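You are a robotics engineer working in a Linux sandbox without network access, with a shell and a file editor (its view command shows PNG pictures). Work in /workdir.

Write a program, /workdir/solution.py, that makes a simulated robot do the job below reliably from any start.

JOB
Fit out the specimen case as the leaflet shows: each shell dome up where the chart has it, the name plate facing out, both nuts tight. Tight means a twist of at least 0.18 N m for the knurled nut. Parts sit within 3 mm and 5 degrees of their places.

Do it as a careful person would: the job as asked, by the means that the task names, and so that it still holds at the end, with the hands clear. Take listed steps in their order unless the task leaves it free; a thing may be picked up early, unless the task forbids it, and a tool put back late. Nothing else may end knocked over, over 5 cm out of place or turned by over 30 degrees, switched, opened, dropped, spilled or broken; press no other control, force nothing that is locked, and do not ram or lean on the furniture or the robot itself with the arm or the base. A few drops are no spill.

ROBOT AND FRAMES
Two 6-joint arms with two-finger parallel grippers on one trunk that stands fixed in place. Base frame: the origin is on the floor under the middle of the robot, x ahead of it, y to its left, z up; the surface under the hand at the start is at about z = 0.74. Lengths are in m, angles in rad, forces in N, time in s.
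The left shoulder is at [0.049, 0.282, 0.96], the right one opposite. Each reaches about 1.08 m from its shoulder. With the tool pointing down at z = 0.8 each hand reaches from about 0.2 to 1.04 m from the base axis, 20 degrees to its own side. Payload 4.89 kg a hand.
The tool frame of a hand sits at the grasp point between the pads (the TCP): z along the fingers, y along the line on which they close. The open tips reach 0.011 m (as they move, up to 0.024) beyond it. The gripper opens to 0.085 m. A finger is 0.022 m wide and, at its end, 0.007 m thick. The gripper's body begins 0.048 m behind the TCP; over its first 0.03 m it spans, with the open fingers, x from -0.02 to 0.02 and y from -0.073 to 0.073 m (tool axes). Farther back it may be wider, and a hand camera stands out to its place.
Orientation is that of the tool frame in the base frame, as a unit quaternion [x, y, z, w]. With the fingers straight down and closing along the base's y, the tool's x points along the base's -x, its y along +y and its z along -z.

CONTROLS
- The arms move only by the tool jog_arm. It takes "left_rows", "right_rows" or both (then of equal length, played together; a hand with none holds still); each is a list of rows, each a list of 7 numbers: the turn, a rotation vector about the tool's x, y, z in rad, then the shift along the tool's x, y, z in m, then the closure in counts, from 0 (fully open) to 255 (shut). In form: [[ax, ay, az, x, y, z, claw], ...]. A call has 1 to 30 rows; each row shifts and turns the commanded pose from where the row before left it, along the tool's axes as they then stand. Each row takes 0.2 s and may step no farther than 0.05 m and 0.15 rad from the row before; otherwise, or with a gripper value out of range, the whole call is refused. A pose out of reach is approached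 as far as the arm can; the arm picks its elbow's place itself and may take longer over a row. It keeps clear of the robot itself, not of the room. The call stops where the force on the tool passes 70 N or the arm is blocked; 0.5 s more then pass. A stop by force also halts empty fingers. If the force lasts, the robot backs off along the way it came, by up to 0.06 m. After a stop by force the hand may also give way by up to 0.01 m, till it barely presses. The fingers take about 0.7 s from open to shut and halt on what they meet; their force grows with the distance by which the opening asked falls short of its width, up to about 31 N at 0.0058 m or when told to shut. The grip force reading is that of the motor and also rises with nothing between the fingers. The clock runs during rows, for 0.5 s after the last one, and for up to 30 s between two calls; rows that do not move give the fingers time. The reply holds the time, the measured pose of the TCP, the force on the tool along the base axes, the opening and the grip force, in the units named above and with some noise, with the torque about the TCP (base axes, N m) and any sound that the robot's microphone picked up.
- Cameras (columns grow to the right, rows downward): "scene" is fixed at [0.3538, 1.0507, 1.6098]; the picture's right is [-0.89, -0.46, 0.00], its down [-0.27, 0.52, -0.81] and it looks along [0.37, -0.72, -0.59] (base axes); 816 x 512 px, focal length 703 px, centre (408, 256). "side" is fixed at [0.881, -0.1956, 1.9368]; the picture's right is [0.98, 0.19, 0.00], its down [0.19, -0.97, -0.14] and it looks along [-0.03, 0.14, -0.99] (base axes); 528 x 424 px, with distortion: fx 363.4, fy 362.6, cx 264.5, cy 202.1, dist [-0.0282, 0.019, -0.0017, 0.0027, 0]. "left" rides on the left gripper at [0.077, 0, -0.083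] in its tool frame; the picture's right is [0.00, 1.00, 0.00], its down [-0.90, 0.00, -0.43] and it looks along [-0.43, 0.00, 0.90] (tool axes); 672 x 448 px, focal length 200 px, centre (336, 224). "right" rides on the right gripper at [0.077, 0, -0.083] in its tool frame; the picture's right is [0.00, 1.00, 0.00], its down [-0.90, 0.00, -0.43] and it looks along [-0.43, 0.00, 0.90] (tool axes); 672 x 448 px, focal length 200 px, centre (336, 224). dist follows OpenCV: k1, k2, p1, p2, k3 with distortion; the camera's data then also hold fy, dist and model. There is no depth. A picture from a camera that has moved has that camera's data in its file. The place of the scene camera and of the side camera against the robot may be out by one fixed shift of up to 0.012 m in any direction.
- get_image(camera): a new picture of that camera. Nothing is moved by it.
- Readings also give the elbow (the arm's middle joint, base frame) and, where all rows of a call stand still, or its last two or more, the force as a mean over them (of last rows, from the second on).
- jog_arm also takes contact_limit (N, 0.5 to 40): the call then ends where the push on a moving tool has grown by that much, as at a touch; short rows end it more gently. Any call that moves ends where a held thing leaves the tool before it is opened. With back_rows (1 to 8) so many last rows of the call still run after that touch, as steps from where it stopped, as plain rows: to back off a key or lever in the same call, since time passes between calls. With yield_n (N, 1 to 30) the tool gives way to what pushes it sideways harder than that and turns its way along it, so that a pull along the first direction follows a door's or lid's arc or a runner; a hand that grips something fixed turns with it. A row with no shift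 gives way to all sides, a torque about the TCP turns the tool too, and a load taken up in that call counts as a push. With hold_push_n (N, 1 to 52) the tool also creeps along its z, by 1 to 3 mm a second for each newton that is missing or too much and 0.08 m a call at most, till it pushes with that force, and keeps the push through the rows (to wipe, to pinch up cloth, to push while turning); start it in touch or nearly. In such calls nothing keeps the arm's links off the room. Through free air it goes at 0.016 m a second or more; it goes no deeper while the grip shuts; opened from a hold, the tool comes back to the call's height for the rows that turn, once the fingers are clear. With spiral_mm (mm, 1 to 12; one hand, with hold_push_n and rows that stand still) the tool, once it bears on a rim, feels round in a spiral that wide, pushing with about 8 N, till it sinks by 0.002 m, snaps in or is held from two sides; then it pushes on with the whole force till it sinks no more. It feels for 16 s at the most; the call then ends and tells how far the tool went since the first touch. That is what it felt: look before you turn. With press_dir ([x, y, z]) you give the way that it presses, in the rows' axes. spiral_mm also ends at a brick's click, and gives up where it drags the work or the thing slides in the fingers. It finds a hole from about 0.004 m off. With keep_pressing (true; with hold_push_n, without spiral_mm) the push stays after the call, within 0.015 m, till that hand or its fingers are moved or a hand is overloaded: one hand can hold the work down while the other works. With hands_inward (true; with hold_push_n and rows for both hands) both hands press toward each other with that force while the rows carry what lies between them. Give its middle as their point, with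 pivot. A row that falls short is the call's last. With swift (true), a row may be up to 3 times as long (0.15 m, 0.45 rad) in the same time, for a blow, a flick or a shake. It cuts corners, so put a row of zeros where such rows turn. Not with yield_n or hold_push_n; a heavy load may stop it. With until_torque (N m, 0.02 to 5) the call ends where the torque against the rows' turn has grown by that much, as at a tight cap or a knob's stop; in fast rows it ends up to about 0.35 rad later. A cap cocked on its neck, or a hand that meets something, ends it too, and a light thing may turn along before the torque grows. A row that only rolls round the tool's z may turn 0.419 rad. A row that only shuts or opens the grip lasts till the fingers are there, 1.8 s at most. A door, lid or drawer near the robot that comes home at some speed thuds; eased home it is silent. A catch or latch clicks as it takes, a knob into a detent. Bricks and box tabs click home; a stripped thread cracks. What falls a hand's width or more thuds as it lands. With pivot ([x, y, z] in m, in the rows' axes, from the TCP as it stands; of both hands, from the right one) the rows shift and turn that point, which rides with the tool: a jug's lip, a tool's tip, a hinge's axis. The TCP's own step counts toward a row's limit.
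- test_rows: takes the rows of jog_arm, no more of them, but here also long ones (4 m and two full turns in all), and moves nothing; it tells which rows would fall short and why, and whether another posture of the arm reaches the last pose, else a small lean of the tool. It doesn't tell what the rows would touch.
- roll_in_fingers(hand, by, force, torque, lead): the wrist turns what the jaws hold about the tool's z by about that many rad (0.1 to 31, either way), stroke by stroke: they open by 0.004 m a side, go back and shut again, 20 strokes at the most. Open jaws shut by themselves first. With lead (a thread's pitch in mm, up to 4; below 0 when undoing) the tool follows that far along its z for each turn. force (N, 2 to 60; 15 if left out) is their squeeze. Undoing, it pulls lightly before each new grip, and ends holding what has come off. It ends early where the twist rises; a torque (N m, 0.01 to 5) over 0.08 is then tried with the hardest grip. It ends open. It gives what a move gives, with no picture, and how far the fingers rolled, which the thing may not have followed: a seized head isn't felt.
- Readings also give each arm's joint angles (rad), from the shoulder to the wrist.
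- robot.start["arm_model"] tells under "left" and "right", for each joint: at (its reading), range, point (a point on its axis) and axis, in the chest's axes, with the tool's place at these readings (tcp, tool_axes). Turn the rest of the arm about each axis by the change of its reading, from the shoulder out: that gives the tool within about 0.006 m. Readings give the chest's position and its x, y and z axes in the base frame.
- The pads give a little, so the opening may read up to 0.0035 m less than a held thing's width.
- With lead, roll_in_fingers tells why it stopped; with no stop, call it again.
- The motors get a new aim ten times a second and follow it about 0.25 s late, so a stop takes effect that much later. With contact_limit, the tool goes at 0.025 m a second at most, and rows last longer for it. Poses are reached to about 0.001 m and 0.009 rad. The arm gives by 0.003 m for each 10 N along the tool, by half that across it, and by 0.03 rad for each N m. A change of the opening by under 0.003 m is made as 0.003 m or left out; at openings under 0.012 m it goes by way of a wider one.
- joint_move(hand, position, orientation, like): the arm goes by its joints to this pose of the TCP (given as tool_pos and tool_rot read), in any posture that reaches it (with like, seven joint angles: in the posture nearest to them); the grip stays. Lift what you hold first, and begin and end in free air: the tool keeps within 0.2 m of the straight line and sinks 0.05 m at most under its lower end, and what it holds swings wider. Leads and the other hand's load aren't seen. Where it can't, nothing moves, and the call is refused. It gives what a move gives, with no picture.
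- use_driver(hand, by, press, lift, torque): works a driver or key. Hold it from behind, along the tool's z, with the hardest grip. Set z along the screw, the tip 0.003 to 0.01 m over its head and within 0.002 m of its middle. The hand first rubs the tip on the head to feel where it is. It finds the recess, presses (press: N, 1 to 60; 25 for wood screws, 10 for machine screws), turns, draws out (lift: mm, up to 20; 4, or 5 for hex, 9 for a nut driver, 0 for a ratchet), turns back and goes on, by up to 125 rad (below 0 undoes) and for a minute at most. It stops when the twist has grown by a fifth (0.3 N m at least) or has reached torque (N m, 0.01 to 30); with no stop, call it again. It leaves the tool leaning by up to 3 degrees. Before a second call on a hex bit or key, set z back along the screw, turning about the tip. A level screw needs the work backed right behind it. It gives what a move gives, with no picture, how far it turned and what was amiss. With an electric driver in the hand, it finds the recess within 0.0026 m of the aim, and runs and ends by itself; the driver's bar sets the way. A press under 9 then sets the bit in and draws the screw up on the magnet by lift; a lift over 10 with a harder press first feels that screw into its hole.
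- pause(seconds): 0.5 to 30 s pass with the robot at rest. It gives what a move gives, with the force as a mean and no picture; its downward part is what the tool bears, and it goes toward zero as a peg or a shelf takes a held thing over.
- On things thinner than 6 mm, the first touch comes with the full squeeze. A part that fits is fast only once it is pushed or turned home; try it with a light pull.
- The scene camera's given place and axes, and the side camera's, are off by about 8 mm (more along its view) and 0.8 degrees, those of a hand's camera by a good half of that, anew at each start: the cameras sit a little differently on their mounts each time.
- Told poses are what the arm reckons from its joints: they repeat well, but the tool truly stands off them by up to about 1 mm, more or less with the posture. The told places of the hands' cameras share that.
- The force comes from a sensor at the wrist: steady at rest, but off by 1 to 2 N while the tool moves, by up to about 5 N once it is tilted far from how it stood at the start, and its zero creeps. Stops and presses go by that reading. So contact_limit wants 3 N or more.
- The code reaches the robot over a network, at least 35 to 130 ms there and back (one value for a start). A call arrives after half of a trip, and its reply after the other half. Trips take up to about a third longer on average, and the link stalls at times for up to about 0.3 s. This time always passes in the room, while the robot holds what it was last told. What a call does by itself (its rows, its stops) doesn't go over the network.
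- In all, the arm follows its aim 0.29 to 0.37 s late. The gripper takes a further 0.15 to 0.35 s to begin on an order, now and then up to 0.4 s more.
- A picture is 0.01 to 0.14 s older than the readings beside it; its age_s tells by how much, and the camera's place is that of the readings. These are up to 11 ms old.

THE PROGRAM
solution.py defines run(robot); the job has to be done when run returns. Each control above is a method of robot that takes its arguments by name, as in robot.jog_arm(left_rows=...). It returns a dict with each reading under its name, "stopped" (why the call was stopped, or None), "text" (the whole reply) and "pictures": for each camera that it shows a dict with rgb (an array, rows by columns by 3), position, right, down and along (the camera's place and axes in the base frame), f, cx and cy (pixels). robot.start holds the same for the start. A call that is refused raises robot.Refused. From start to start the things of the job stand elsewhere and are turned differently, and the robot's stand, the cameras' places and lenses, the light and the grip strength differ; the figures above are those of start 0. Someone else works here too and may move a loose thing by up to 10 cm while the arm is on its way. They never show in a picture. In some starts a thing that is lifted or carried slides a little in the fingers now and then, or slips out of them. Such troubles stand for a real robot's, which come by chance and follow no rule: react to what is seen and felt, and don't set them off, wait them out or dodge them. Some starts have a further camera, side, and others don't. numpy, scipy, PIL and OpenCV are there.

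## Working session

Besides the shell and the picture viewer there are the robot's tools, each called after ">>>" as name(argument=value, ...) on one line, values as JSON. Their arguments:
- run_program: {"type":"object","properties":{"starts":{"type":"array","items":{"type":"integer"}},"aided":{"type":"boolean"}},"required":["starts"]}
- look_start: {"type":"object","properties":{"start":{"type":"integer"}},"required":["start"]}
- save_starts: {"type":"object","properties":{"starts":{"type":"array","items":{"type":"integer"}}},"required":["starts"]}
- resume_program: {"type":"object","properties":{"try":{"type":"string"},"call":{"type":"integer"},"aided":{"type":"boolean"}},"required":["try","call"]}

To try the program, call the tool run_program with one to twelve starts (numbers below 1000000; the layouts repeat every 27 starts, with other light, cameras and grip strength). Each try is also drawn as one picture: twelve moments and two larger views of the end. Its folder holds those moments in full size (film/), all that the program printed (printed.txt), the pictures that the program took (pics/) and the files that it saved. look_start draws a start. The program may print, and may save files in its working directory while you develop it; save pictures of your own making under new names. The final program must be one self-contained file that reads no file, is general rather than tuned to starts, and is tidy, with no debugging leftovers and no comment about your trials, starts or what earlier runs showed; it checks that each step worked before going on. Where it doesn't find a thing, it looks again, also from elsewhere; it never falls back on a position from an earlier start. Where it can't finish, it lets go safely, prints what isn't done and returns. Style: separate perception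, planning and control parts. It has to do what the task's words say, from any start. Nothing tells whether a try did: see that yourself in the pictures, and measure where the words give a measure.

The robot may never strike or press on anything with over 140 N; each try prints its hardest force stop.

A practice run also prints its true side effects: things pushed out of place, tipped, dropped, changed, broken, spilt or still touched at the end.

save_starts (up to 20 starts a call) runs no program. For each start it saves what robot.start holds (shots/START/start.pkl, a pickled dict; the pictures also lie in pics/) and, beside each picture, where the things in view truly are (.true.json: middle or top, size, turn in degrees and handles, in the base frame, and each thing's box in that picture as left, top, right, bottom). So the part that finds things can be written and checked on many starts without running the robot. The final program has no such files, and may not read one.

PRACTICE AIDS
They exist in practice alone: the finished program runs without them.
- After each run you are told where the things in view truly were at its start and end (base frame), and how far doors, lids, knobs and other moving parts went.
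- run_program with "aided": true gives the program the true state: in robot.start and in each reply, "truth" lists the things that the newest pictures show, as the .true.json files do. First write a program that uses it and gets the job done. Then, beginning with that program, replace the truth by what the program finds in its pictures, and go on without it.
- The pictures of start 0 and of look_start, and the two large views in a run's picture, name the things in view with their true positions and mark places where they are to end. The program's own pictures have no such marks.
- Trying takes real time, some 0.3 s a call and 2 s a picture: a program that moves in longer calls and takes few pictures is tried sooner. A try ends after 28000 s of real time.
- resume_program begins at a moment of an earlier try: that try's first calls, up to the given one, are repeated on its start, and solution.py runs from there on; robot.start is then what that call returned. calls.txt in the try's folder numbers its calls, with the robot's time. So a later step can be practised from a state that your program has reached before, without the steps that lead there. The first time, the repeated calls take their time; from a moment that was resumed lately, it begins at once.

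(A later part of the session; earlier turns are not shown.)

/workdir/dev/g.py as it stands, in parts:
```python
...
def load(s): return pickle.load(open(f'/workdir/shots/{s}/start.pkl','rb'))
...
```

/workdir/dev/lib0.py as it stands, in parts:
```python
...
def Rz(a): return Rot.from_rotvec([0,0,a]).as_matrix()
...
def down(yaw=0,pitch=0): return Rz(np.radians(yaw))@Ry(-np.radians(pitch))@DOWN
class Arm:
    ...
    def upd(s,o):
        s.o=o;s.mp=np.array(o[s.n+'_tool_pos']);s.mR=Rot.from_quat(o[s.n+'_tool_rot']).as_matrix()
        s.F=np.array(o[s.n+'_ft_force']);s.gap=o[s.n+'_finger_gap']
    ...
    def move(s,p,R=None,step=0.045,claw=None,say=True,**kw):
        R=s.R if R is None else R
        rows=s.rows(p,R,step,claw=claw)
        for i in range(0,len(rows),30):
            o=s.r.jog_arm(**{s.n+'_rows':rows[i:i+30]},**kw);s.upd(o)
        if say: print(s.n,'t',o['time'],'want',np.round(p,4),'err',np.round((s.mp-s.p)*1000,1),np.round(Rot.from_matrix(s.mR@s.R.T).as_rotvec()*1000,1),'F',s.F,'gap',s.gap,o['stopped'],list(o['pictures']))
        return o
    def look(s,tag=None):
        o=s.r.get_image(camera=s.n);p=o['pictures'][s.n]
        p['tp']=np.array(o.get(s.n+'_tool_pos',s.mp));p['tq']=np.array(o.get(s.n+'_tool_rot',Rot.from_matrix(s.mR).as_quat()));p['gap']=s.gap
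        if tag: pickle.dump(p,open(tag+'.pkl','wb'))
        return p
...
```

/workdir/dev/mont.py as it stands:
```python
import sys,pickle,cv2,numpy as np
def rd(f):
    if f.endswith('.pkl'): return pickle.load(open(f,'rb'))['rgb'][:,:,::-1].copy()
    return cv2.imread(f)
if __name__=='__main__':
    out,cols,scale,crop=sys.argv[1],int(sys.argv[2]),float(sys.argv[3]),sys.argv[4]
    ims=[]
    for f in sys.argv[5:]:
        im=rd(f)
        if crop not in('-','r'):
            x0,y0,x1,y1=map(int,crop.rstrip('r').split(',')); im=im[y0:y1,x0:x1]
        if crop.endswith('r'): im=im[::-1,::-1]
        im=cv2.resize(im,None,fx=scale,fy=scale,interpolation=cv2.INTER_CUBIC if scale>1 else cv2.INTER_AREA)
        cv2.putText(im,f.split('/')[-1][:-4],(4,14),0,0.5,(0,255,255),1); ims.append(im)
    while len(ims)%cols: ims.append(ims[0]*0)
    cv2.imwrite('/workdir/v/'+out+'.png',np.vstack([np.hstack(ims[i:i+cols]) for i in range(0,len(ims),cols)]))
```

>>> run_program(starts=[0])

```text
start 0: the program ran to its end; ended at 92 s after 96 calls; force stops 0; side effects: none; picture: runs/007_start0/film.png
truly, at the start (base frame, m): specimen case middle [0.901, -0.05, 0.767], turned -90.0 degrees; long divider middle [0.812, -0.284, 0.761], turned -5.0 degrees; short divider middle [0.922, -0.4, 0.761], turned -95.0 degrees; short divider middle [0.88, -0.396, 0.761], turned -95.0 degrees; short divider middle [0.838, -0.392, 0.761], turned -95.0 degrees; short divider middle [0.796, -0.388, 0.761], turned -95.0 degrees; name plate middle [0.733, -0.382, 0.762], turned -95.0 degrees; fan scallop middle [0.645, 0.409, 0.746], turned -157.0 degrees; young paua middle [0.854, 0.272, 0.747], turned -160.0 degrees; rock mussel middle [0.808, 0.39, 0.747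], turned 52.0 degrees; ribbed cockle middle [0.879, 0.18, 0.748], turned 41.0 degrees; sea urchin middle [0.781, 0.246, 0.75], turned 57.0 degrees; spotted cowrie middle [0.654, 0.238, 0.75], turned 173.0 degrees; turban snail middle [0.712, 0.423, 0.752], turned 104.0 degrees; violet snail middle [0.688, 0.299, 0.75], turned -143.0 degrees; cushion star middle [0.914, 0.395, 0.746], turned 99.0 degrees
truly, at the end (base frame, m): specimen case middle [0.901, -0.05, 0.767], turned -90.0 degrees; long divider middle [0.812, -0.284, 0.761], turned -5.0 degrees; short divider middle [0.922, -0.4, 0.761], turned -95.0 degrees; short divider middle [0.88, -0.396, 0.761], turned -95.0 degrees; short divider middle [0.838, -0.392, 0.761], turned -95.0 degrees; short divider middle [0.796, -0.388, 0.761], turned -95.0 degrees; name plate middle [0.733, -0.382, 0.762], turned -95.0 degrees; fan scallop middle [0.645, 0.409, 0.746], turned -157.0 degrees; young paua middle [0.854, 0.272, 0.747], turned -160.0 degrees; rock mussel middle [0.808, 0.39, 0.747], turned 52.0 degrees; ribbed cockle middle [0.879, 0.18, 0.748], turned 41.0 degrees; sea urchin middle [0.781, 0.246, 0.75], turned 57.0 degrees; spotted cowrie middle [0.654, 0.238, 0.75], turned 173.0 degrees; turban snail middle [0.712, 0.423, 0.752], turned 104.0 degrees; violet snail middle [0.688, 0.299, 0.75], turned -143.0 degrees; cushion star middle [0.914, 0.395, 0.746], turned 99.0 degrees
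ow's line, as far along as the tool got 0.3
    [ 0.7006 -0.5507  0.7505] [0.1 0.3 0.5]
right t 45.4 want [ 0.7006 -0.5507  0.7605] err [-0.3  0.3 -0.6] [-0. -0.  2.] F [-0.4  0.5 -1. ] gap 0.0853 None []
60 0.0653 [ 0.6996 -0.5498  0.7574] [-0.2  0.   0.5] stopped in row 21 (right hand): the force on the tool changed by as much as was asked; the commanded pose now lies on the row's line, as far along as the tool got 0.0
    [ 0.6996 -0.5497  0.7574] [0.  0.  0.3]
right t 54.3 want [ 0.6996 -0.5497  0.7674] err [-0.2 -0.1 -0.4] [-0. -2.  2.] F [ 0.   0.7 -0.6] gap 0.0653 None []
120 0.0452 [ 0.6997 -0.5498  0.7617] [0.3 0.6 0.7] stopped in row 17 (right hand): the force on the tool changed by as much as was asked; the commanded pose now lies on the row's line, as far along as the tool got 0.5
    [ 0.6997 -0.5498  0.7617] [0.  0.7 0.3]
right t 62.3 want [ 0.6997 -0.5498  0.7717] err [-0.2  0.1 -0.1] [-0. -2.  2.] F [-0.1  0.2 -0.1] gap 0.0452 None []
170 0.0285 [ 0.6999 -0.5498  0.7633] [-0.4 -0.2  0.9] stopped in row 14 (right hand): the force on the tool changed by as much as was asked; the commanded pose now lies on the row's line, as far along as the tool got 0.0
    [ 0.6999 -0.5498  0.7633] [-0.3 -0.1  0.7]
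right t 69.8 want [ 0.6999 -0.5498  0.7733] err [ 0.1 -0.2  0.1] [-0. -2.  2.] F [ 0.1  0.2 -0.4] gap 0.0285 None []
200 0.0185 [ 0.7001 -0.5499  0.7641] [-0.1  0.2  0.6] stopped in row 13 (right hand): the force on the tool changed by as much as was asked; the commanded pose now lies on the row's line, as far along as the tool got 0.0
    [ 0.7001 -0.5499  0.7641] [-0.3  0.1  0.6]
right t 77.2 want [ 0.7001 -0.5499  0.7741] err [ 0.   0.1 -0.2] [-0. -2.  2.] F [ 0.4  0.1 -0.1] gap 0.0185 None []
225 0.0105 [ 0.6997 -0.5505  0.764 ] [-0.4  0.5  0.9] stopped in row 13 (right hand): the force on the tool changed by as much as was asked; the commanded pose now lies on the row's line, as far along as the tool got 0.0
    [ 0.6997 -0.5505  0.764 ] [-0.3  0.4  1.2]
right t 84.4 want [ 0.6997 -0.5505  0.774 ] err [ 0.2 -0.1  0. ] [-0. -2.  2.] F [ 0.  -0.2 -0.3] gap 0.0105 None []
255 0.0 [ 0.701  -0.5496  0.7635] [-0.4  0.3  0.3] stopped in row 14 (right hand): the force on the tool changed by as much as was asked; the commanded pose now lies on the row's line, as far along as the tool got 22.7
    [ 0.701  -0.5497  0.7636] [-0.5  0.3  0.5]
right t 92.0 want [ 0.701  -0.5497  0.7736] err [-0.2  0.  -0.1] [-0. -2.  2.] F [-0.1  0.1  0.3] gap 0.0 None []
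```

```bash
cd /workdir/runs/007_start0; head -26 printed.txt | cut -c1-170; python3 /workdir/dev/mont.py a 3 0.7 r f0.pkl f120.pkl f225.pkl
```

```text
hi tcp [-0.7  0.2 29.4] cam [-0.6  0.8 28.8] rot [-2.7 -4.4  1.7] [0.466, 0.85, 0.0, 1.112, 1.963, 1.574, -1.107]
at tcp [-0.6  0.1 -0.8] cam [-0.4  0.6 -1.5] rot [-2.  -4.6  0. ] [0.464, 0.881, 0.0, 1.136, 2.021, 1.574, -1.105]
wait tcp [-0.6  0.1 -0.8] cam [-0.5  0.6 -1.4] rot [-2.  -4.6 -0. ] [0.464, 0.881, 0.0, 1.136, 2.021, 1.574, -1.105]
x0.2 tcp [-0.6  0.  -0.6] cam [-0.5  0.5 -1.4] rot [-2.  -4.6 -0. ] [0.464, 0.881, 0.0, 1.136, 2.021, 1.574, -1.105]
x0.4 tcp [-0.7  0.  -0.6] cam [-0.5  0.6 -1.4] rot [-2.  -4.6  0. ] [0.464, 0.881, 0.0, 1.136, 2.021, 1.574, -1.105]
x0.6 tcp [ 0.2  0.2 -0.5] cam [ 0.6  1.1 -1.2] rot [-1.9 -4.6 -0.1] [0.464, 0.883, 0.0, 1.131, 2.019, 1.574, -1.105]
x0.8 tcp [ 0.3  0.2 -0.5] cam [ 0.6  1.1 -1.2] rot [-1.8 -4.8 -0.1] [0.464, 0.883, 0.0, 1.131, 2.019, 1.574, -1.105]
x0.6 tcp [ 0.2  0.2 -0.5] cam [ 0.6  1.1 -1.2] rot [-1.8 -4.7 -0.1] [0.464, 0.883, 0.0, 1.131, 2.019, 1.574, -1.105]
x0.4 tcp [ 0.2  0.2 -0.5] cam [ 0.6  1.1 -1.2] rot [-1.8 -4.7 -0.1] [0.464, 0.883, 0.0, 1.131, 2.019, 1.574, -1.105]
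x0.2 tcp [ 0.2  0.2 -0.5] cam [ 0.6  1.1 -1.2] rot [-1.8 -4.7 -0.1] [0.464, 0.883, 0.0, 1.131, 2.019, 1.574, -1.105]
x0 tcp [-0.5  0.  -0.5] cam [-0.3  0.5 -1.4] rot [-2.1 -4.6 -0.1] [0.464, 0.881, 0.0, 1.136, 2.021, 1.574, -1.105]
y0.3 tcp [-0.6  0.  -0.5] cam [-0.3  0.5 -1.4] rot [-2.2 -4.4 -0. ] [0.464, 0.881, 0.0, 1.136, 2.021, 1.574, -1.105]
y0.6 tcp [-0.5  0.  -0.5] cam [-0.3  0.4 -1.4] rot [-2.2 -4.4 -0.1] [0.464, 0.881, 0.0, 1.136, 2.021, 1.574, -1.105]
y0.3 tcp [-0.5  0.  -0.5] cam [-0.3  0.5 -1.4] rot [-2.2 -4.4 -0.1] [0.464, 0.881, 0.0, 1.136, 2.021, 1.574, -1.105]
y0 tcp [-0.5  0.  -0.5] cam [-0.3  0.5 -1.4] rot [-2.2 -4.5 -0.1] [0.464, 0.881, 0.0, 1.136, 2.021, 1.574, -1.105]
yaw1 tcp [-0.5  0.  -0.5] cam [-0.3  0.5 -1.4] rot [-2.2 -4.4 -0.1] [0.464, 0.881, 0.0, 1.136, 2.021, 1.574, -1.105]
yaw2 tcp [-0.5  0.  -0.5] cam [-0.3  0.5 -1.4] rot [-2.2 -4.4 -0.1] [0.464, 0.881, 0.0, 1.136, 2.021, 1.574, -1.105]
yaw4 tcp [-0.5  0.  -0.5] cam [-0.3  0.5 -1.4] rot [-2.2 -4.5 -0.1] [0.464, 0.881, 0.0, 1.136, 2.021, 1.574, -1.105]
yaw6 tcp [-0.5  0.  -0.5] cam [-0.5  0.5 -1.2] rot [-2.  -4.7  8.5] [0.464, 0.881, 0.0, 1.136, 2.021, 1.574, -1.114]
yaw4 tcp [-0.5  0.  -0.5] cam [-0.5  0.6 -1.2] rot [-2.  -4.7  8.5] [0.464, 0.881, 0.0, 1.136, 2.021, 1.574, -1.114]
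yaw2 tcp [-0.5  0.  -0.5] cam [-0.5  0.5 -1.2] rot [-2.1 -4.7  8.5] [0.464, 0.881, 0.0, 1.136, 2.021, 1.574, -1.114]
yaw0 tcp [-0.5  0.  -0.5] cam [-0.4  0.4 -1.5] rot [-2.1 -4.6 -0.6] [0.464, 0.881, 0.0, 1.136, 2.021, 1.574, -1.105]
z2 tcp [-0.4  0.  -2.7] cam [-0.5  0.5 -3.2] rot [-1.8 -4.6 -0. ] [0.464, 0.883, 0.0, 1.138, 2.025, 1.574, -1.105]
z4 tcp [-0.5  0.  -4.6] cam [-0.2  0.6 -5.2] rot [-1.9 -4.5  0.1] [0.464, 0.887, 0.0, 1.138, 2.028, 1.574, -1.105]
z8 tcp [-0.7 -0.1 -8.4] cam [-0.4  0.6 -9.2] rot [-2.4 -4.7 -0.3] [0.464, 0.89, 0.0, 1.141, 2.035, 1.574, -1.105]
z16 tcp [ -0.5  -0.1 -16.4] cam [ -0.5   0.5 -16.9] rot [-2.1 -4.3 -0.2] [0.464, 0.899, 0.0, 1.145, 2.049, 1.574, -1.105]
```

View /workdir/v/a.png

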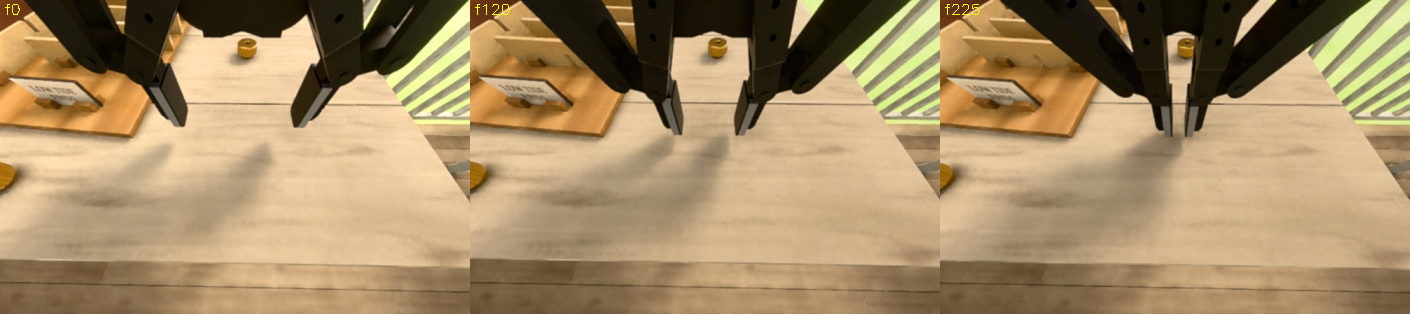

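```bash
cd /workdir
cat dev/lib0.py > solution.py; cat >> solution.py <<'E'
M=np.array([[0.0,1,0],[-0.9026,0,-0.4304],[-0.4304,0,0.9026]]).T
def run(robot):
    R=Arm(robot,'right')
    def rep(tag):
        q=R.look();Rc=np.array([q['right'],q['down'],q['along']]).T;Rt=Rc@M.T
        print(tag,'tcp',np.round((q['tp']-P0)*1e3,1),'cam',np.round((q['position']-Rt@[0.0769,0,-0.0832]-P0)*1e3,1),'rot',np.round(Rot.from_matrix(Rt@R0.T).as_rotvec()*1e3,1))
    P0=np.array([0.70,0.05,0.82]);R0=down(90)
    R.move(P0+[0,0,0.03],R0,say=False);R.move(P0,say=False);rep('at')
    for d in (0,0.25,0.5,0.75,1.0,1.25):
        R.move(P0+[-0.004,-0.004,0.004],Rz(-0.03)@R0,say=False)
        R.move(P0+[d/1e3,d/1e3,0],Rz(d/1e3*4)@R0,say=False);rep(f'A{d}')
    for d in (0,0.5):
        R.move(P0+[0.004,0.004,0.004],Rz(0.03)@R0,say=False)
        R.move(P0+[d/1e3,d/1e3,0],Rz(d/1e3*4)@R0,say=False);rep(f'A-{d}')
    for d in (0,0.25,0.5,0.75,1.0,1.25,1.5,1.0,0.5,0):
        R.move(P0+[d/1e3,d/1e3,0.004],Rz(d/1e3*4)@R0,say=False)
        R.move(P0+[d/1e3,d/1e3,0],say=False);rep(f'B{d}')
    for d in (0,0.25,0.5,0.75,1.0,1.25):
        rows=R.rows(P0+[-0.004,-0.004,0.004],Rz(-0.03)@R0)+R.rows(R.p,R.R)+R.rows(P0+[d/1e3,d/1e3,0],Rz(d/1e3*4)@R0)
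        R.upd(robot.jog_arm(right_rows=rows));rep(f'C{d}')
    rows=R.rows(P0-[0,0,0.01],R.R,step=0.001)
    R.upd(robot.jog_arm(right_rows=rows,contact_limit=4));rep(f'D')
E
```

```text
(no output)
```

>>> run_program(starts=[0])

```text
start 0: the program ran to its end; ended at 46 s after 71 calls; force stops 0; side effects: none; picture: runs/008_start0/film.png
truly, at the start (base frame, m): specimen case middle [0.901, -0.05, 0.767], turned -90.0 degrees; long divider middle [0.812, -0.284, 0.761], turned -5.0 degrees; short divider middle [0.922, -0.4, 0.761], turned -95.0 degrees; short divider middle [0.88, -0.396, 0.761], turned -95.0 degrees; short divider middle [0.838, -0.392, 0.761], turned -95.0 degrees; short divider middle [0.796, -0.388, 0.761], turned -95.0 degrees; name plate middle [0.733, -0.382, 0.762], turned -95.0 degrees; fan scallop middle [0.645, 0.409, 0.746], turned -157.0 degrees; young paua middle [0.854, 0.272, 0.747], turned -160.0 degrees; rock mussel middle [0.808, 0.39, 0.747], turned 52.0 degrees; ribbed cockle middle [0.879, 0.18, 0.748], turned 41.0 degrees; sea urchin middle [0.781, 0.246, 0.75], turned 57.0 degrees; spotted cowrie middle [0.654, 0.238, 0.75], turned 173.0 degrees; turban snail middle [0.712, 0.423, 0.752], turned 104.0 degrees; violet snail middle [0.688, 0.299, 0.75], turned -143.0 degrees; cushion star middle [0.914, 0.395, 0.746], turned 99.0 degrees
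truly, at the end (base frame, m): specimen case middle [0.901, -0.05, 0.767], turned -90.0 degrees; long divider middle [0.812, -0.284, 0.761], turned -5.0 degrees; short divider middle [0.922, -0.4, 0.761], turned -95.0 degrees; short divider middle [0.88, -0.396, 0.761], turned -95.0 degrees; short divider middle [0.838, -0.392, 0.761], turned -95.0 degrees; short divider middle [0.796, -0.388, 0.761], turned -95.0 degrees; name plate middle [0.733, -0.382, 0.762], turned -95.0 degrees; fan scallop middle [0.645, 0.409, 0.746], turned -157.0 degrees; young paua middle [0.854, 0.272, 0.747], turned -160.0 degrees; rock mussel middle [0.808, 0.39, 0.747], turned 52.0 degrees; ribbed cockle middle [0.879, 0.18, 0.748], turned 41.0 degrees; sea urchin middle [0.781, 0.246, 0.75], turned 57.0 degrees; spotted cowrie middle [0.654, 0.238, 0.75], turned 173.0 degrees; turban snail middle [0.712, 0.423, 0.752], turned 104.0 degrees; violet snail middle [0.688, 0.299, 0.75], turned -143.0 degrees; cushion star middle [0.914, 0.395, 0.746], turned 99.0 degrees
at tcp [-0.5  0.   0. ] cam [-0.5  0.6 -1. ] rot [-2.  -4.2 -0.3]
A0 tcp [-0.9  0.2 -0.2] cam [-0.8  0.6 -1. ] rot [-2.3 -4.   0.1]
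A0.25 tcp [-0.3  0.5 -1. ] cam [-0.3  0.9 -1.5] rot [-2.3 -3.9  0.1]
A0.5 tcp [ 0.   0.5 -0.4] cam [-0.1  0.8 -1.2] rot [-2.1 -4.2  0. ]
A0.75 tcp [ 0.3  0.5 -0.4] cam [ 0.7  1.4 -1. ] rot [-3.1 -2.5  2.9]
A1.0 tcp [ 0.5  0.7 -0.1] cam [ 0.6  1.5 -1. ] rot [-3.  -2.7  3. ]
A1.25 tcp [ 0.1  1.  -0.2] cam [ 0.6  1.3 -1.1] rot [-2.8 -2.6  8.5]
A-0 tcp [-0.3  0.7 -0.1] cam [-0.3  1.1 -0.8] rot [-2.2 -3.3  5.4]
A-0.5 tcp [-0.2  0.7 -0.2] cam [-0.1  1.3 -0.8] rot [-2.2 -3.4  5.5]
B0 tcp [-0.4  0.7  0.3] cam [-0.2  1.3 -0.4] rot [-2.5 -3.2  5.8]
B0.25 tcp [-0.3  0.5 -0.3] cam [-0.2  1.2 -1.1] rot [-2.3 -3.3  5.7]
B0.5 tcp [ 0.   0.8 -0.4] cam [ 0.   1.3 -0.9] rot [-2.3 -3.4  5.7]
B0.75 tcp [ 0.7  1.  -0.2] cam [ 0.9  1.6 -1.1] rot [-2.6 -3.2  5.7]
B1.0 tcp [ 0.7  0.9 -0.3] cam [ 0.8  1.6 -1.1] rot [-2.6 -3.2  5.7]
B1.25 tcp [0.6 1.  0. ] cam [ 0.8  1.5 -1. ] rot [-2.6 -3.2  5.7]
B1.5 tcp [ 1.6  1.3 -0.4] cam [ 1.8  2.2 -0.8] rot [-2.5 -3.2  5.6]
B1.0 tcp [ 0.7  1.  -0.1] cam [ 0.8  1.5 -0.7] rot [-2.5 -3.4  5.8]
B0.5 tcp [ 0.2  0.7 -0.4] cam [ 0.2  1.4 -1. ] rot [-2.3 -3.3  5.8]
B0 tcp [ 0.6 -0.5 -0.6] cam [ 0.7  0.3 -1. ] rot [-2.4 -3.7  5.8]
C0 tcp [ 0.1 -0.6 -0.4] cam [ 0.2  0.2 -1.1] rot [-2.  -3.5  3. ]
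C0.25 tcp [ 0.1 -0.3 -0.6] cam [ 0.1  0.5 -1.3] rot [-5.5  3.   2.8]
C0.5 tcp [-0.4  0.6 -0.6] cam [-0.3  1.1 -1.4] rot [-3.5 -1.2  0.6]
C0.75 tcp [ 0.1  0.7 -0.5] cam [ 0.2  1.4 -1.3] rot [-2.2 -2.2  5.9]
C1.0 tcp [ 0.3  0.8 -0.4] cam [ 0.4  1.6 -1.3] rot [-1.3 -3.4  7.2]
C1.25 tcp [ 0.6  0.9 -0.3] cam [ 0.9  1.5 -1.2] rot [-2.1 -1.9  9.7]
D tcp [-0.6  0.  -9.9] cam [ -0.5   0.6 -10.2] rot [-1.7 -2.4  9.2]
```

```bash
cd /workdir/runs; cat 008*/printed.txt | cut -c1-150 | head -8
```

```text
at tcp [-0.5  0.   0. ] cam [-0.5  0.6 -1. ] rot [-2.  -4.2 -0.3]
A0 tcp [-0.9  0.2 -0.2] cam [-0.8  0.6 -1. ] rot [-2.3 -4.   0.1]
A0.25 tcp [-0.3  0.5 -1. ] cam [-0.3  0.9 -1.5] rot [-2.3 -3.9  0.1]
A0.5 tcp [ 0.   0.5 -0.4] cam [-0.1  0.8 -1.2] rot [-2.1 -4.2  0. ]
A0.75 tcp [ 0.3  0.5 -0.4] cam [ 0.7  1.4 -1. ] rot [-3.1 -2.5  2.9]
A1.0 tcp [ 0.5  0.7 -0.1] cam [ 0.6  1.5 -1. ] rot [-3.  -2.7  3. ]
A1.25 tcp [ 0.1  1.  -0.2] cam [ 0.6  1.3 -1.1] rot [-2.8 -2.6  8.5]
A-0 tcp [-0.3  0.7 -0.1] cam [-0.3  1.1 -0.8] rot [-2.2 -3.3  5.4]
```

```bash
cd /workdir; cat dev/lib0.py > solution.py; cat >> solution.py <<'E'
def run(robot):
    R=Arm(robot,'right');log=[]
    P0=np.array([0.70,0.05,0.82]);R0=down(90)
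    def go(tag,d,rv):
        R.move(P0+np.array(d)/1e3,Rot.from_rotvec(np.array(rv)/1e3).as_matrix()@R0,say=False)
        log.append((tag,d,rv,(R.mp-P0)*1e3,R.o['right_joint angles'],R.o['time']))
    R.move(P0+[0,0,0.03],R0,say=False);R.move(P0,say=False)
    sw=list(range(0,20))+list(range(20,-1,-1))
    for k in sw: go('x',[k*0.2,0,0],[0,0,0])
    for k in sw: go('y',[0,k*0.2,0],[0,0,0])
    for k in sw: go('w',[0,0,0],[0,0,k*1.5])
    rng=np.random.default_rng(0)
    for k in range(60):
        go('r',[*rng.uniform(-4,4,2),0],[0,0,rng.uniform(-30,30)])
    pickle.dump((log,robot.start['arm_model']),open('log.pkl','wb'))
E
```

```text
(no output)
```

>>> run_program(starts=[0])

```text
start 0: the program ran to its end; ended at 156 s after 185 calls; force stops 0; side effects: none; picture: runs/009_start0/film.png
truly, at the start (base frame, m): specimen case middle [0.901, -0.05, 0.767], turned -90.0 degrees; long divider middle [0.812, -0.284, 0.761], turned -5.0 degrees; short divider middle [0.922, -0.4, 0.761], turned -95.0 degrees; short divider middle [0.88, -0.396, 0.761], turned -95.0 degrees; short divider middle [0.838, -0.392, 0.761], turned -95.0 degrees; short divider middle [0.796, -0.388, 0.761], turned -95.0 degrees; name plate middle [0.733, -0.382, 0.762], turned -95.0 degrees; fan scallop middle [0.645, 0.409, 0.746], turned -157.0 degrees; young paua middle [0.854, 0.272, 0.747], turned -160.0 degrees; rock mussel middle [0.808, 0.39, 0.747], turned 52.0 degrees; ribbed cockle middle [0.879, 0.18, 0.748], turned 41.0 degrees; sea urchin middle [0.781, 0.246, 0.75], turned 57.0 degrees; spotted cowrie middle [0.654, 0.238, 0.75], turned 173.0 degrees; turban snail middle [0.712, 0.423, 0.752], turned 104.0 degrees; violet snail middle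 [0.688, 0.299, 0.75], turned -143.0 degrees; cushion star middle [0.914, 0.395, 0.746], turned 99.0 degrees
truly, at the end (base frame, m): specimen case middle [0.901, -0.05, 0.767], turned -90.0 degrees; long divider middle [0.812, -0.284, 0.761], turned -5.0 degrees; short divider middle [0.922, -0.4, 0.761], turned -95.0 degrees; short divider middle [0.88, -0.396, 0.761], turned -95.0 degrees; short divider middle [0.838, -0.392, 0.761], turned -95.0 degrees; short divider middle [0.796, -0.388, 0.761], turned -95.0 degrees; name plate middle [0.733, -0.382, 0.762], turned -95.0 degrees; fan scallop middle [0.645, 0.409, 0.746], turned -157.0 degrees; young paua middle [0.854, 0.272, 0.747], turned -160.0 degrees; rock mussel middle [0.808, 0.39, 0.747], turned 52.0 degrees; ribbed cockle middle [0.879, 0.18, 0.748], turned 41.0 degrees; sea urchin middle [0.781, 0.246, 0.75], turned 57.0 degrees; spotted cowrie middle [0.654, 0.238, 0.75], turned 173.0 degrees; turban snail middle [0.712, 0.423, 0.752], turned 104.0 degrees; violet snail middle [0.688, 0.299, 0.75], turned -143.0 degrees; cushion star middle [0.914, 0.395, 0.746], turned 99.0 degrees
```

```bash
cd /workdir; cat > dev/an.py <<'E'
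import pickle,numpy as np,glob
from scipy.spatial.transform import Rotation as Rot
import matplotlib; matplotlib.use('Agg'); import matplotlib.pyplot as plt
log,am=pickle.load(open(glob.glob('/workdir/runs/009*/log.pkl')[0],'rb'))
D=np.array([l[1] for l in log]);W=np.array([l[2] for l in log]);P=np.array([l[3] for l in log]);Q=np.array([l[4] for l in log])
yaw=(Q[:,0]-Q[:,6]-np.pi/2)*1e3
f,a=plt.subplots(4,1,figsize=(14,11))
a[0].plot(D[:123,0],'k');a[0].plot(P[:123,0],'.-');a[0].plot(D[:123,1],'k--');a[0].plot(P[:123,1],'.-')
a[1].plot(W[:123,2],'k');a[1].plot(yaw[:123],'.-')
a[2].plot((P-D)[123:],'.-');a[3].plot((yaw-W[:,2])[123:],'.-')
for b in a:b.grid()
plt.tight_layout();plt.savefig('/workdir/v/a.png',dpi=80)
for i in range(123,150): print(np.round(D[i,:2],1),round(W[i,2],1),np.round(P[i],1),round(yaw[i],1),Q[i,[0,6]])
E
python3 dev/an.py
```

```text
Traceback (most recent call last):
  File "/workdir/dev/an.py", line 3, in <module>
    import matplotlib; matplotlib.use('Agg'); import matplotlib.pyplot as plt
    ^^^^^^^^^^^^^^^^^
ModuleNotFoundError: No module named 'matplotlib'
```

```bash
cd /workdir; cat > dev/an.py <<'E'
import pickle,numpy as np,glob
np.set_printoptions(linewidth=220,suppress=True)
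log,am=pickle.load(open(glob.glob('/workdir/runs/009*/log.pkl')[0],'rb'))
D=np.array([l[1] for l in log]);W=np.array([l[2] for l in log]);P=np.array([l[3] for l in log]);Q=np.array([l[4] for l in log])
yaw=(Q[:,0]-Q[:,6]-np.pi/2)*1e3
for i in range(1,123):
    if np.abs(P[i]-P[i-1])[:2].max()>0.25 or abs(yaw[i]-yaw[i-1])>1.5: print(log[i][0],np.round(D[i,:2],1),W[i,2],'->',np.round(P[i],1),round(yaw[i],1),Q[i])
for i in range(123,145): print(np.round(D[i,:2],1),round(W[i,2],1),'err',np.round(P[i]-D[i],1),round(yaw[i]-W[i,2],1))
print((P-D)[123:].mean(0),(P-D)[123:].std(0),np.std((yaw-W[:,2])[123:]))
E
python3 dev/an.py
```

```text
x [0.6 0. ] 0.0 -> [ 0.2  0.5 -0.3] 0.2 [ 0.466  0.883  0.     1.131  2.018  1.574 -1.105]
x [1.2 0. ] 0.0 -> [ 1.  -0.4 -0.3] 0.2 [ 0.464  0.883  0.     1.131  2.018  1.574 -1.107]
x [1.8 0. ] 0.0 -> [ 1.8  0.1 -0.1] 0.2 [ 0.464  0.885  0.     1.127  2.016  1.574 -1.107]
x [3. 0.] 0.0 -> [ 2.6  0.5 -0.2] 0.2 [ 0.464  0.888  0.     1.122  2.014  1.574 -1.107]
x [3.4 0. ] 0.0 -> [ 3.  -0.1 -0.1] -0.8 [ 0.463  0.887  0.     1.124  2.014  1.574 -1.107]
x [4. 0.] 0.0 -> [ 3.9  0.  -0.4] -0.8 [ 0.463  0.89   0.     1.119  2.012  1.574 -1.107]
x [3.6 0. ] 0.0 -> [ 3.3 -0.4 -0.3] -0.8 [ 0.463  0.887  0.     1.124  2.014  1.574 -1.107]
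x [2.8 0. ] 0.0 -> [ 2.5  0.4 -0.2] 0.2 [ 0.464  0.888  0.     1.122  2.014  1.574 -1.107]
x [2.4 0. ] 0.0 -> [ 1.9  0.2 -0.4] 0.2 [ 0.464  0.885  0.     1.127  2.016  1.574 -1.107]
x [1.2 0. ] 0.0 -> [ 0.8 -0.3 -0.1] 0.2 [ 0.464  0.883  0.     1.133  2.019  1.574 -1.107]
x [0.8 0. ] 0.0 -> [ 0.2  0.5 -0.2] 0.2 [ 0.466  0.883  0.     1.131  2.018  1.574 -1.105]
x [0.6 0. ] 0.0 -> [ 0.3  0.4 -0.3] -1.8 [ 0.464  0.883  0.     1.131  2.018  1.574 -1.105]
x [0.2 0. ] 0.0 -> [-0.4  0.  -0.2] -1.8 [ 0.464  0.881  0.     1.136  2.021  1.574 -1.105]
y [0.  0.8] 0.0 -> [-1.1  1.  -0.2] -1.8 [ 0.466  0.881  0.     1.134  2.019  1.574 -1.103]
y [0. 1.] 0.0 -> [-0.2  1.3 -0.4] -1.8 [ 0.466  0.883  0.     1.131  2.018  1.574 -1.103]
y [0. 2.] 0.0 -> [-0.6  2.2 -0.3] -1.8 [ 0.468  0.885  0.     1.129  2.018  1.574 -1.101]
y [0. 3.] 0.0 -> [-0.2  3.6 -0.4] -0.8 [ 0.469  0.887  0.     1.124  2.014  1.574 -1.101]
y [0.  2.6] 0.0 -> [-0.6  2.1 -0.3] -1.8 [ 0.468  0.885  0.     1.129  2.018  1.574 -1.101]
y [0.  1.6] 0.0 -> [-0.2  1.5 -0.4] -1.8 [ 0.466  0.883  0.     1.131  2.018  1.574 -1.103]
y [0.  0.4] 0.0 -> [-0.5  0.  -0.3] -1.8 [ 0.464  0.881  0.     1.136  2.021  1.574 -1.105]
y [0.  0.2] 0.0 -> [-0.5  0.1 -0.4] 0.2 [ 0.466  0.881  0.     1.136  2.019  1.574 -1.105]
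w [0. 0.] 4.5 -> [-0.5  0.1 -0.4] 7.2 [ 0.464  0.881  0.     1.136  2.021  1.574 -1.114]
w [0. 0.] 13.5 -> [-0.5  0.1 -0.4] 15.2 [ 0.464  0.881  0.     1.136  2.021  1.574 -1.122]
w [0. 0.] 21.0 -> [-0.5  0.1 -0.4] 24.2 [ 0.464  0.881  0.     1.136  2.021  1.574 -1.131]
w [0. 0.] 30.0 -> [-0.5  0.1 -0.4] 33.2 [ 0.464  0.881  0.     1.136  2.021  1.574 -1.14 ]
w [0. 0.] 25.5 -> [-0.4  0.1 -0.4] 24.2 [ 0.464  0.881  0.     1.136  2.021  1.574 -1.131]
w [0. 0.] 16.5 -> [-0.4  0.1 -0.4] 15.2 [ 0.464  0.881  0.     1.136  2.021  1.574 -1.122]
w [0. 0.] 9.0 -> [-0.4  0.  -0.4] 7.2 [ 0.464  0.881  0.     1.136  2.021  1.574 -1.114]
w [0. 0.] 0.0 -> [-0.4  0.  -0.4] -1.8 [ 0.464  0.881  0.     1.136  2.021  1.574 -1.105]
[ 1.1 -1.8] -27.5 err [-0.6 -0.2 -0.3] -0.3
[-3.9  2.5] 24.8 err [-0.7  0.4 -0.3] -2.6
[0.9 1.8] 2.6 err [-0.9 -0.2 -0.2] 0.6
[3.5 2.5] -29.8 err [-0.5 -0.4  0. ] 2.0
[ 2.9 -3.7] 13.8 err [-0.5  0.1  0. ] -1.6
[-2.6  2.9] 2.5 err [-0.7 -0.   0. ] 0.7
[-1.6 -0.6] -28.3 err [ 0.   0.2 -0.1] 5.5
[-3.   1.4] 8.8 err [-0.5 -0.3  0. ] 0.4
[ 0.9 -0.9] 29.8 err [-0.9  0.2 -0.3] -3.6
[3.8 1.5] 9.0 err [-0.7 -0.4 -0.3] -0.8
[ 1.5 -0.9] -21.9 err [-0.3 -0.2 -0.3] 5.1
[1.8 0.2] -11.4 err [-0.4  0.1 -0.2] 2.6
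[-0.1  3.1] 26.0 err [ 0.2 -0.2 -0.2] 0.2
[-1.1  0.6] -10.7 err [-0.3  0.5 -0.4] 1.9
[ 0.8 -1.3] -6.5 err [ 0.  -0.1 -0.2] -1.3
[ 3.1 -2.2] 7.4 err [-0.7 -0.5 -0.3] 3.8
[-3.3  2.7] 17.2 err [-0.5  0.2 -0.5] -0.0
[-2.1  3. ] -26.5 err [-0.7  0.1 -0.3] 1.7
[-1.3 -2.8] -3.0 err [-0.3  0.2 -0.5] -1.8
[ 2.4 -2.2] -26.9 err [-0.8  0.1 -0.5] 4.1
[-0.8 -2.4] -24.6 err [-0.6 -0.4 -0.7] 2.8
[ 0.6 -1.6] 10.3 err [-0.2 -0.3 -0.5] -1.1
[-0.46873901 -0.02716256 -0.265     ] [0.30756175 0.27363982 0.22936507] 2.4313170684344234
```

```bash
cd /workdir; cat >> dev/an.py <<'E'
print('-----')
Y=yaw[123:];print(np.round(np.sort(Y),0))
print(np.round(np.sort(Q[123:,6])*1e3,0));print(np.round(np.sort(Q[123:,0])*1e3,0))
def per(v,lo,hi):
    qs=np.linspace(lo,hi,2000);s=np.abs(np.exp(2j*np.pi*v[None]/qs[:,None]).mean(1));return round(qs[s.argmax()],3),round(s.max(),2)
print(per(Y,2.2,12),per(Q[123:,6]*1e3,2.2,12))
best=[]
for a in np.radians(np.arange(0,180,1)):
    best.append((per(P[123:,0]*np.cos(a)+P[123:,1]*np.sin(a),0.5,1.6)[::-1],round(np.degrees(a))))
print(sorted(best)[::-1][:12])
dY=np.diff(Y);print(per(dY,2.2,12))
print(np.round(np.c_[W[124:,2]-Y[:-1],dY][np.argsort(abs(dY))][:30].T,1))
E
python3 dev/an.py | sed -n '/-----/,$p'
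```

```text
-----
[-30. -28. -28. -27. -27. -26. -25. -25. -23. -23. -23. -22. -19. -17. -17. -15. -14. -14. -13.  -9.  -9.  -9.  -8.  -7.  -5.   0.   3.   3.   3.   5.   5.   5.   8.   8.   9.   9.   9.   9.  11.  12.  12.  12.  16.
  17.  17.  17.  17.  19.  21.  21.  22.  22.  24.  25.  26.  26.  26.  28.  29.  29.]
[-1136. -1134. -1133. -1133. -1131. -1131. -1129. -1129. -1129. -1127. -1127. -1127. -1124. -1124. -1124. -1124. -1122. -1122. -1121. -1119. -1119. -1119. -1117. -1115. -1115. -1115. -1114. -1112. -1110. -1110. -1108.
 -1108. -1105. -1105. -1105. -1103. -1100. -1098. -1098. -1094. -1094. -1094. -1093. -1093. -1093. -1091. -1089. -1087. -1087. -1086. -1084. -1082. -1080. -1080. -1077. -1077. -1077. -1075. -1075. -1072.]
[459. 459. 459. 461. 461. 461. 461. 461. 461. 463. 463. 463. 463. 463. 463. 463. 463. 463. 463. 463. 464. 464. 464. 464. 464. 464. 464. 464. 466. 466. 466. 466. 466. 466. 466. 466. 466. 466. 468. 468. 468. 468. 468.
 468. 468. 468. 468. 468. 469. 469. 469. 469. 469. 469. 469. 469. 469. 469. 471. 471.]
(np.float64(4.352), np.float64(0.37)) (np.float64(2.347), np.float64(0.58))
[((np.float64(0.41), np.float64(0.591)), 50), ((np.float64(0.4), np.float64(0.595)), 51), ((np.float64(0.37), np.float64(0.785)), 161), ((np.float64(0.36), np.float64(0.787)), 160), ((np.float64(0.35), np.float64(0.783)), 162), ((np.float64(0.35), np.float64(0.591)), 76), ((np.float64(0.35), np.float64(0.52)), 84), ((np.float64(0.34), np.float64(0.86)), 138), ((np.float64(0.34), np.float64(0.591)), 77), ((np.float64(0.33), np.float64(1.208)), 139), ((np.float64(0.33), np.float64(1.207)), 140), ((np.float64(0.33), np.float64(0.989)), 135)]
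(np.float64(8.794), np.float64(0.45))
[[ -2.    1.5   0.8  -4.1   4.6   2.3  -1.8  -4.8   6.  -13.7 -10.2   5.4   5.7  -8.6  12.7  -8.7  -9.7  -9.5 -17.3  20.6 -21.4  16.3 -19.3 -17.9 -22.1 -17.2  20.4 -21.2  15.2 -19.6]
 [  0.    0.    1.    1.   -1.    1.    1.   -3.    6.   -8.   -8.    8.    8.   -8.    8.   -9.   -9.  -10.  -16.   17.  -17.   17.  -18.  -18.  -18.  -18.   18.  -18.   19.  -19. ]]
```

```bash
cd /workdir
python3 - <<'E'
import json,glob,numpy as np,cv2
np.set_printoptions(linewidth=200,suppress=True,precision=3)
allp=[]
for s in range(27):
    th={}
    for f in glob.glob(f'shots/{s}/pics/*.true.json'):
        for t in json.load(open(f))['things']: th[(t['name'],tuple(t['centre']))]=t
    sh=[t for t in th.values() if 'divider' not in t['name'] and t['name'] not in('specimen case','name plate')]
    c=[t for t in th.values() if t['name']=='specimen case'][0]
    P=np.array([t['centre'][:2] for t in sh]);d=np.linalg.norm(P[:,None]-P,axis=2)+np.eye(len(P))
    allp.append([P[:,0].min(),P[:,0].max(),P[:,1].min()-c['centre'][1],P[:,1].max(),np.linalg.norm(P-[0.06,0.42],axis=1).max(),d.min(),max(t['tilt'] for t in sh),len(sh)])
a=np.array(allp);print(a.min(0),a.max(0));print(np.sort(a[:,4]))
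ims=[]
for s in range(18,27):
    im=cv2.imread(f'shots/{s}/pics/000_scene.png');ims.append(cv2.resize(im,(544,341),interpolation=cv2.INTER_AREA))
cv2.imwrite('v/a.png',np.vstack([np.hstack(ims[i:i+3]) for i in(0,3,6)]))
E
cat dev/lib0.py > solution.py; cat >> solution.py <<'E'
def run(robot):
    R=Arm(robot,'right');L=Arm(robot,'left')
    L.move([0.82,0.33,0.98],down(),say=False)
    R.move([0.82,-0.45,0.98],down(),say=False);R.look('r1')
    L.look('l0');L.move([0.76,0.33,0.90],say=False);L.look('l1');L.move([0.90,0.22,0.90],say=False);L.look('l2')
    L.move([0.95,0.3,0.90],down(0,40),say=False);L.look('lc');L.move([0.6,0.5,0.98],down(),say=False)
    R.move([0.82,-0.10,0.98],down(),say=False);R.look('r0')
    R.move([0.80,-0.10,0.89],down(),say=False);R.look('r2')
    R.move([0.78,-0.02,0.92],down(80),say=False);R.look('r3')
    R.move([0.78,-0.1,0.92],down(0),say=False)
    R.move([0.78,-0.14,0.92],down(-80),say=False);R.look('r4')
    R.move([0.82,-0.40,0.89],down(),say=False);R.look('r5')
    print(robot.get_image(camera='right').keys())
E
```

```text
[0.617 0.862 0.095 0.335 0.823 0.059 0.    9.   ] [0.738 1.071 0.272 0.589 1.087 0.087 0.    9.   ]
[0.823 0.854 0.901 0.919 0.922 0.924 0.927 0.927 0.928 0.93  0.931 0.931 0.933 0.935 0.94  0.945 0.948 0.957 0.962 0.968 0.971 0.973 0.977 1.004 1.005 1.012 1.087]
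```

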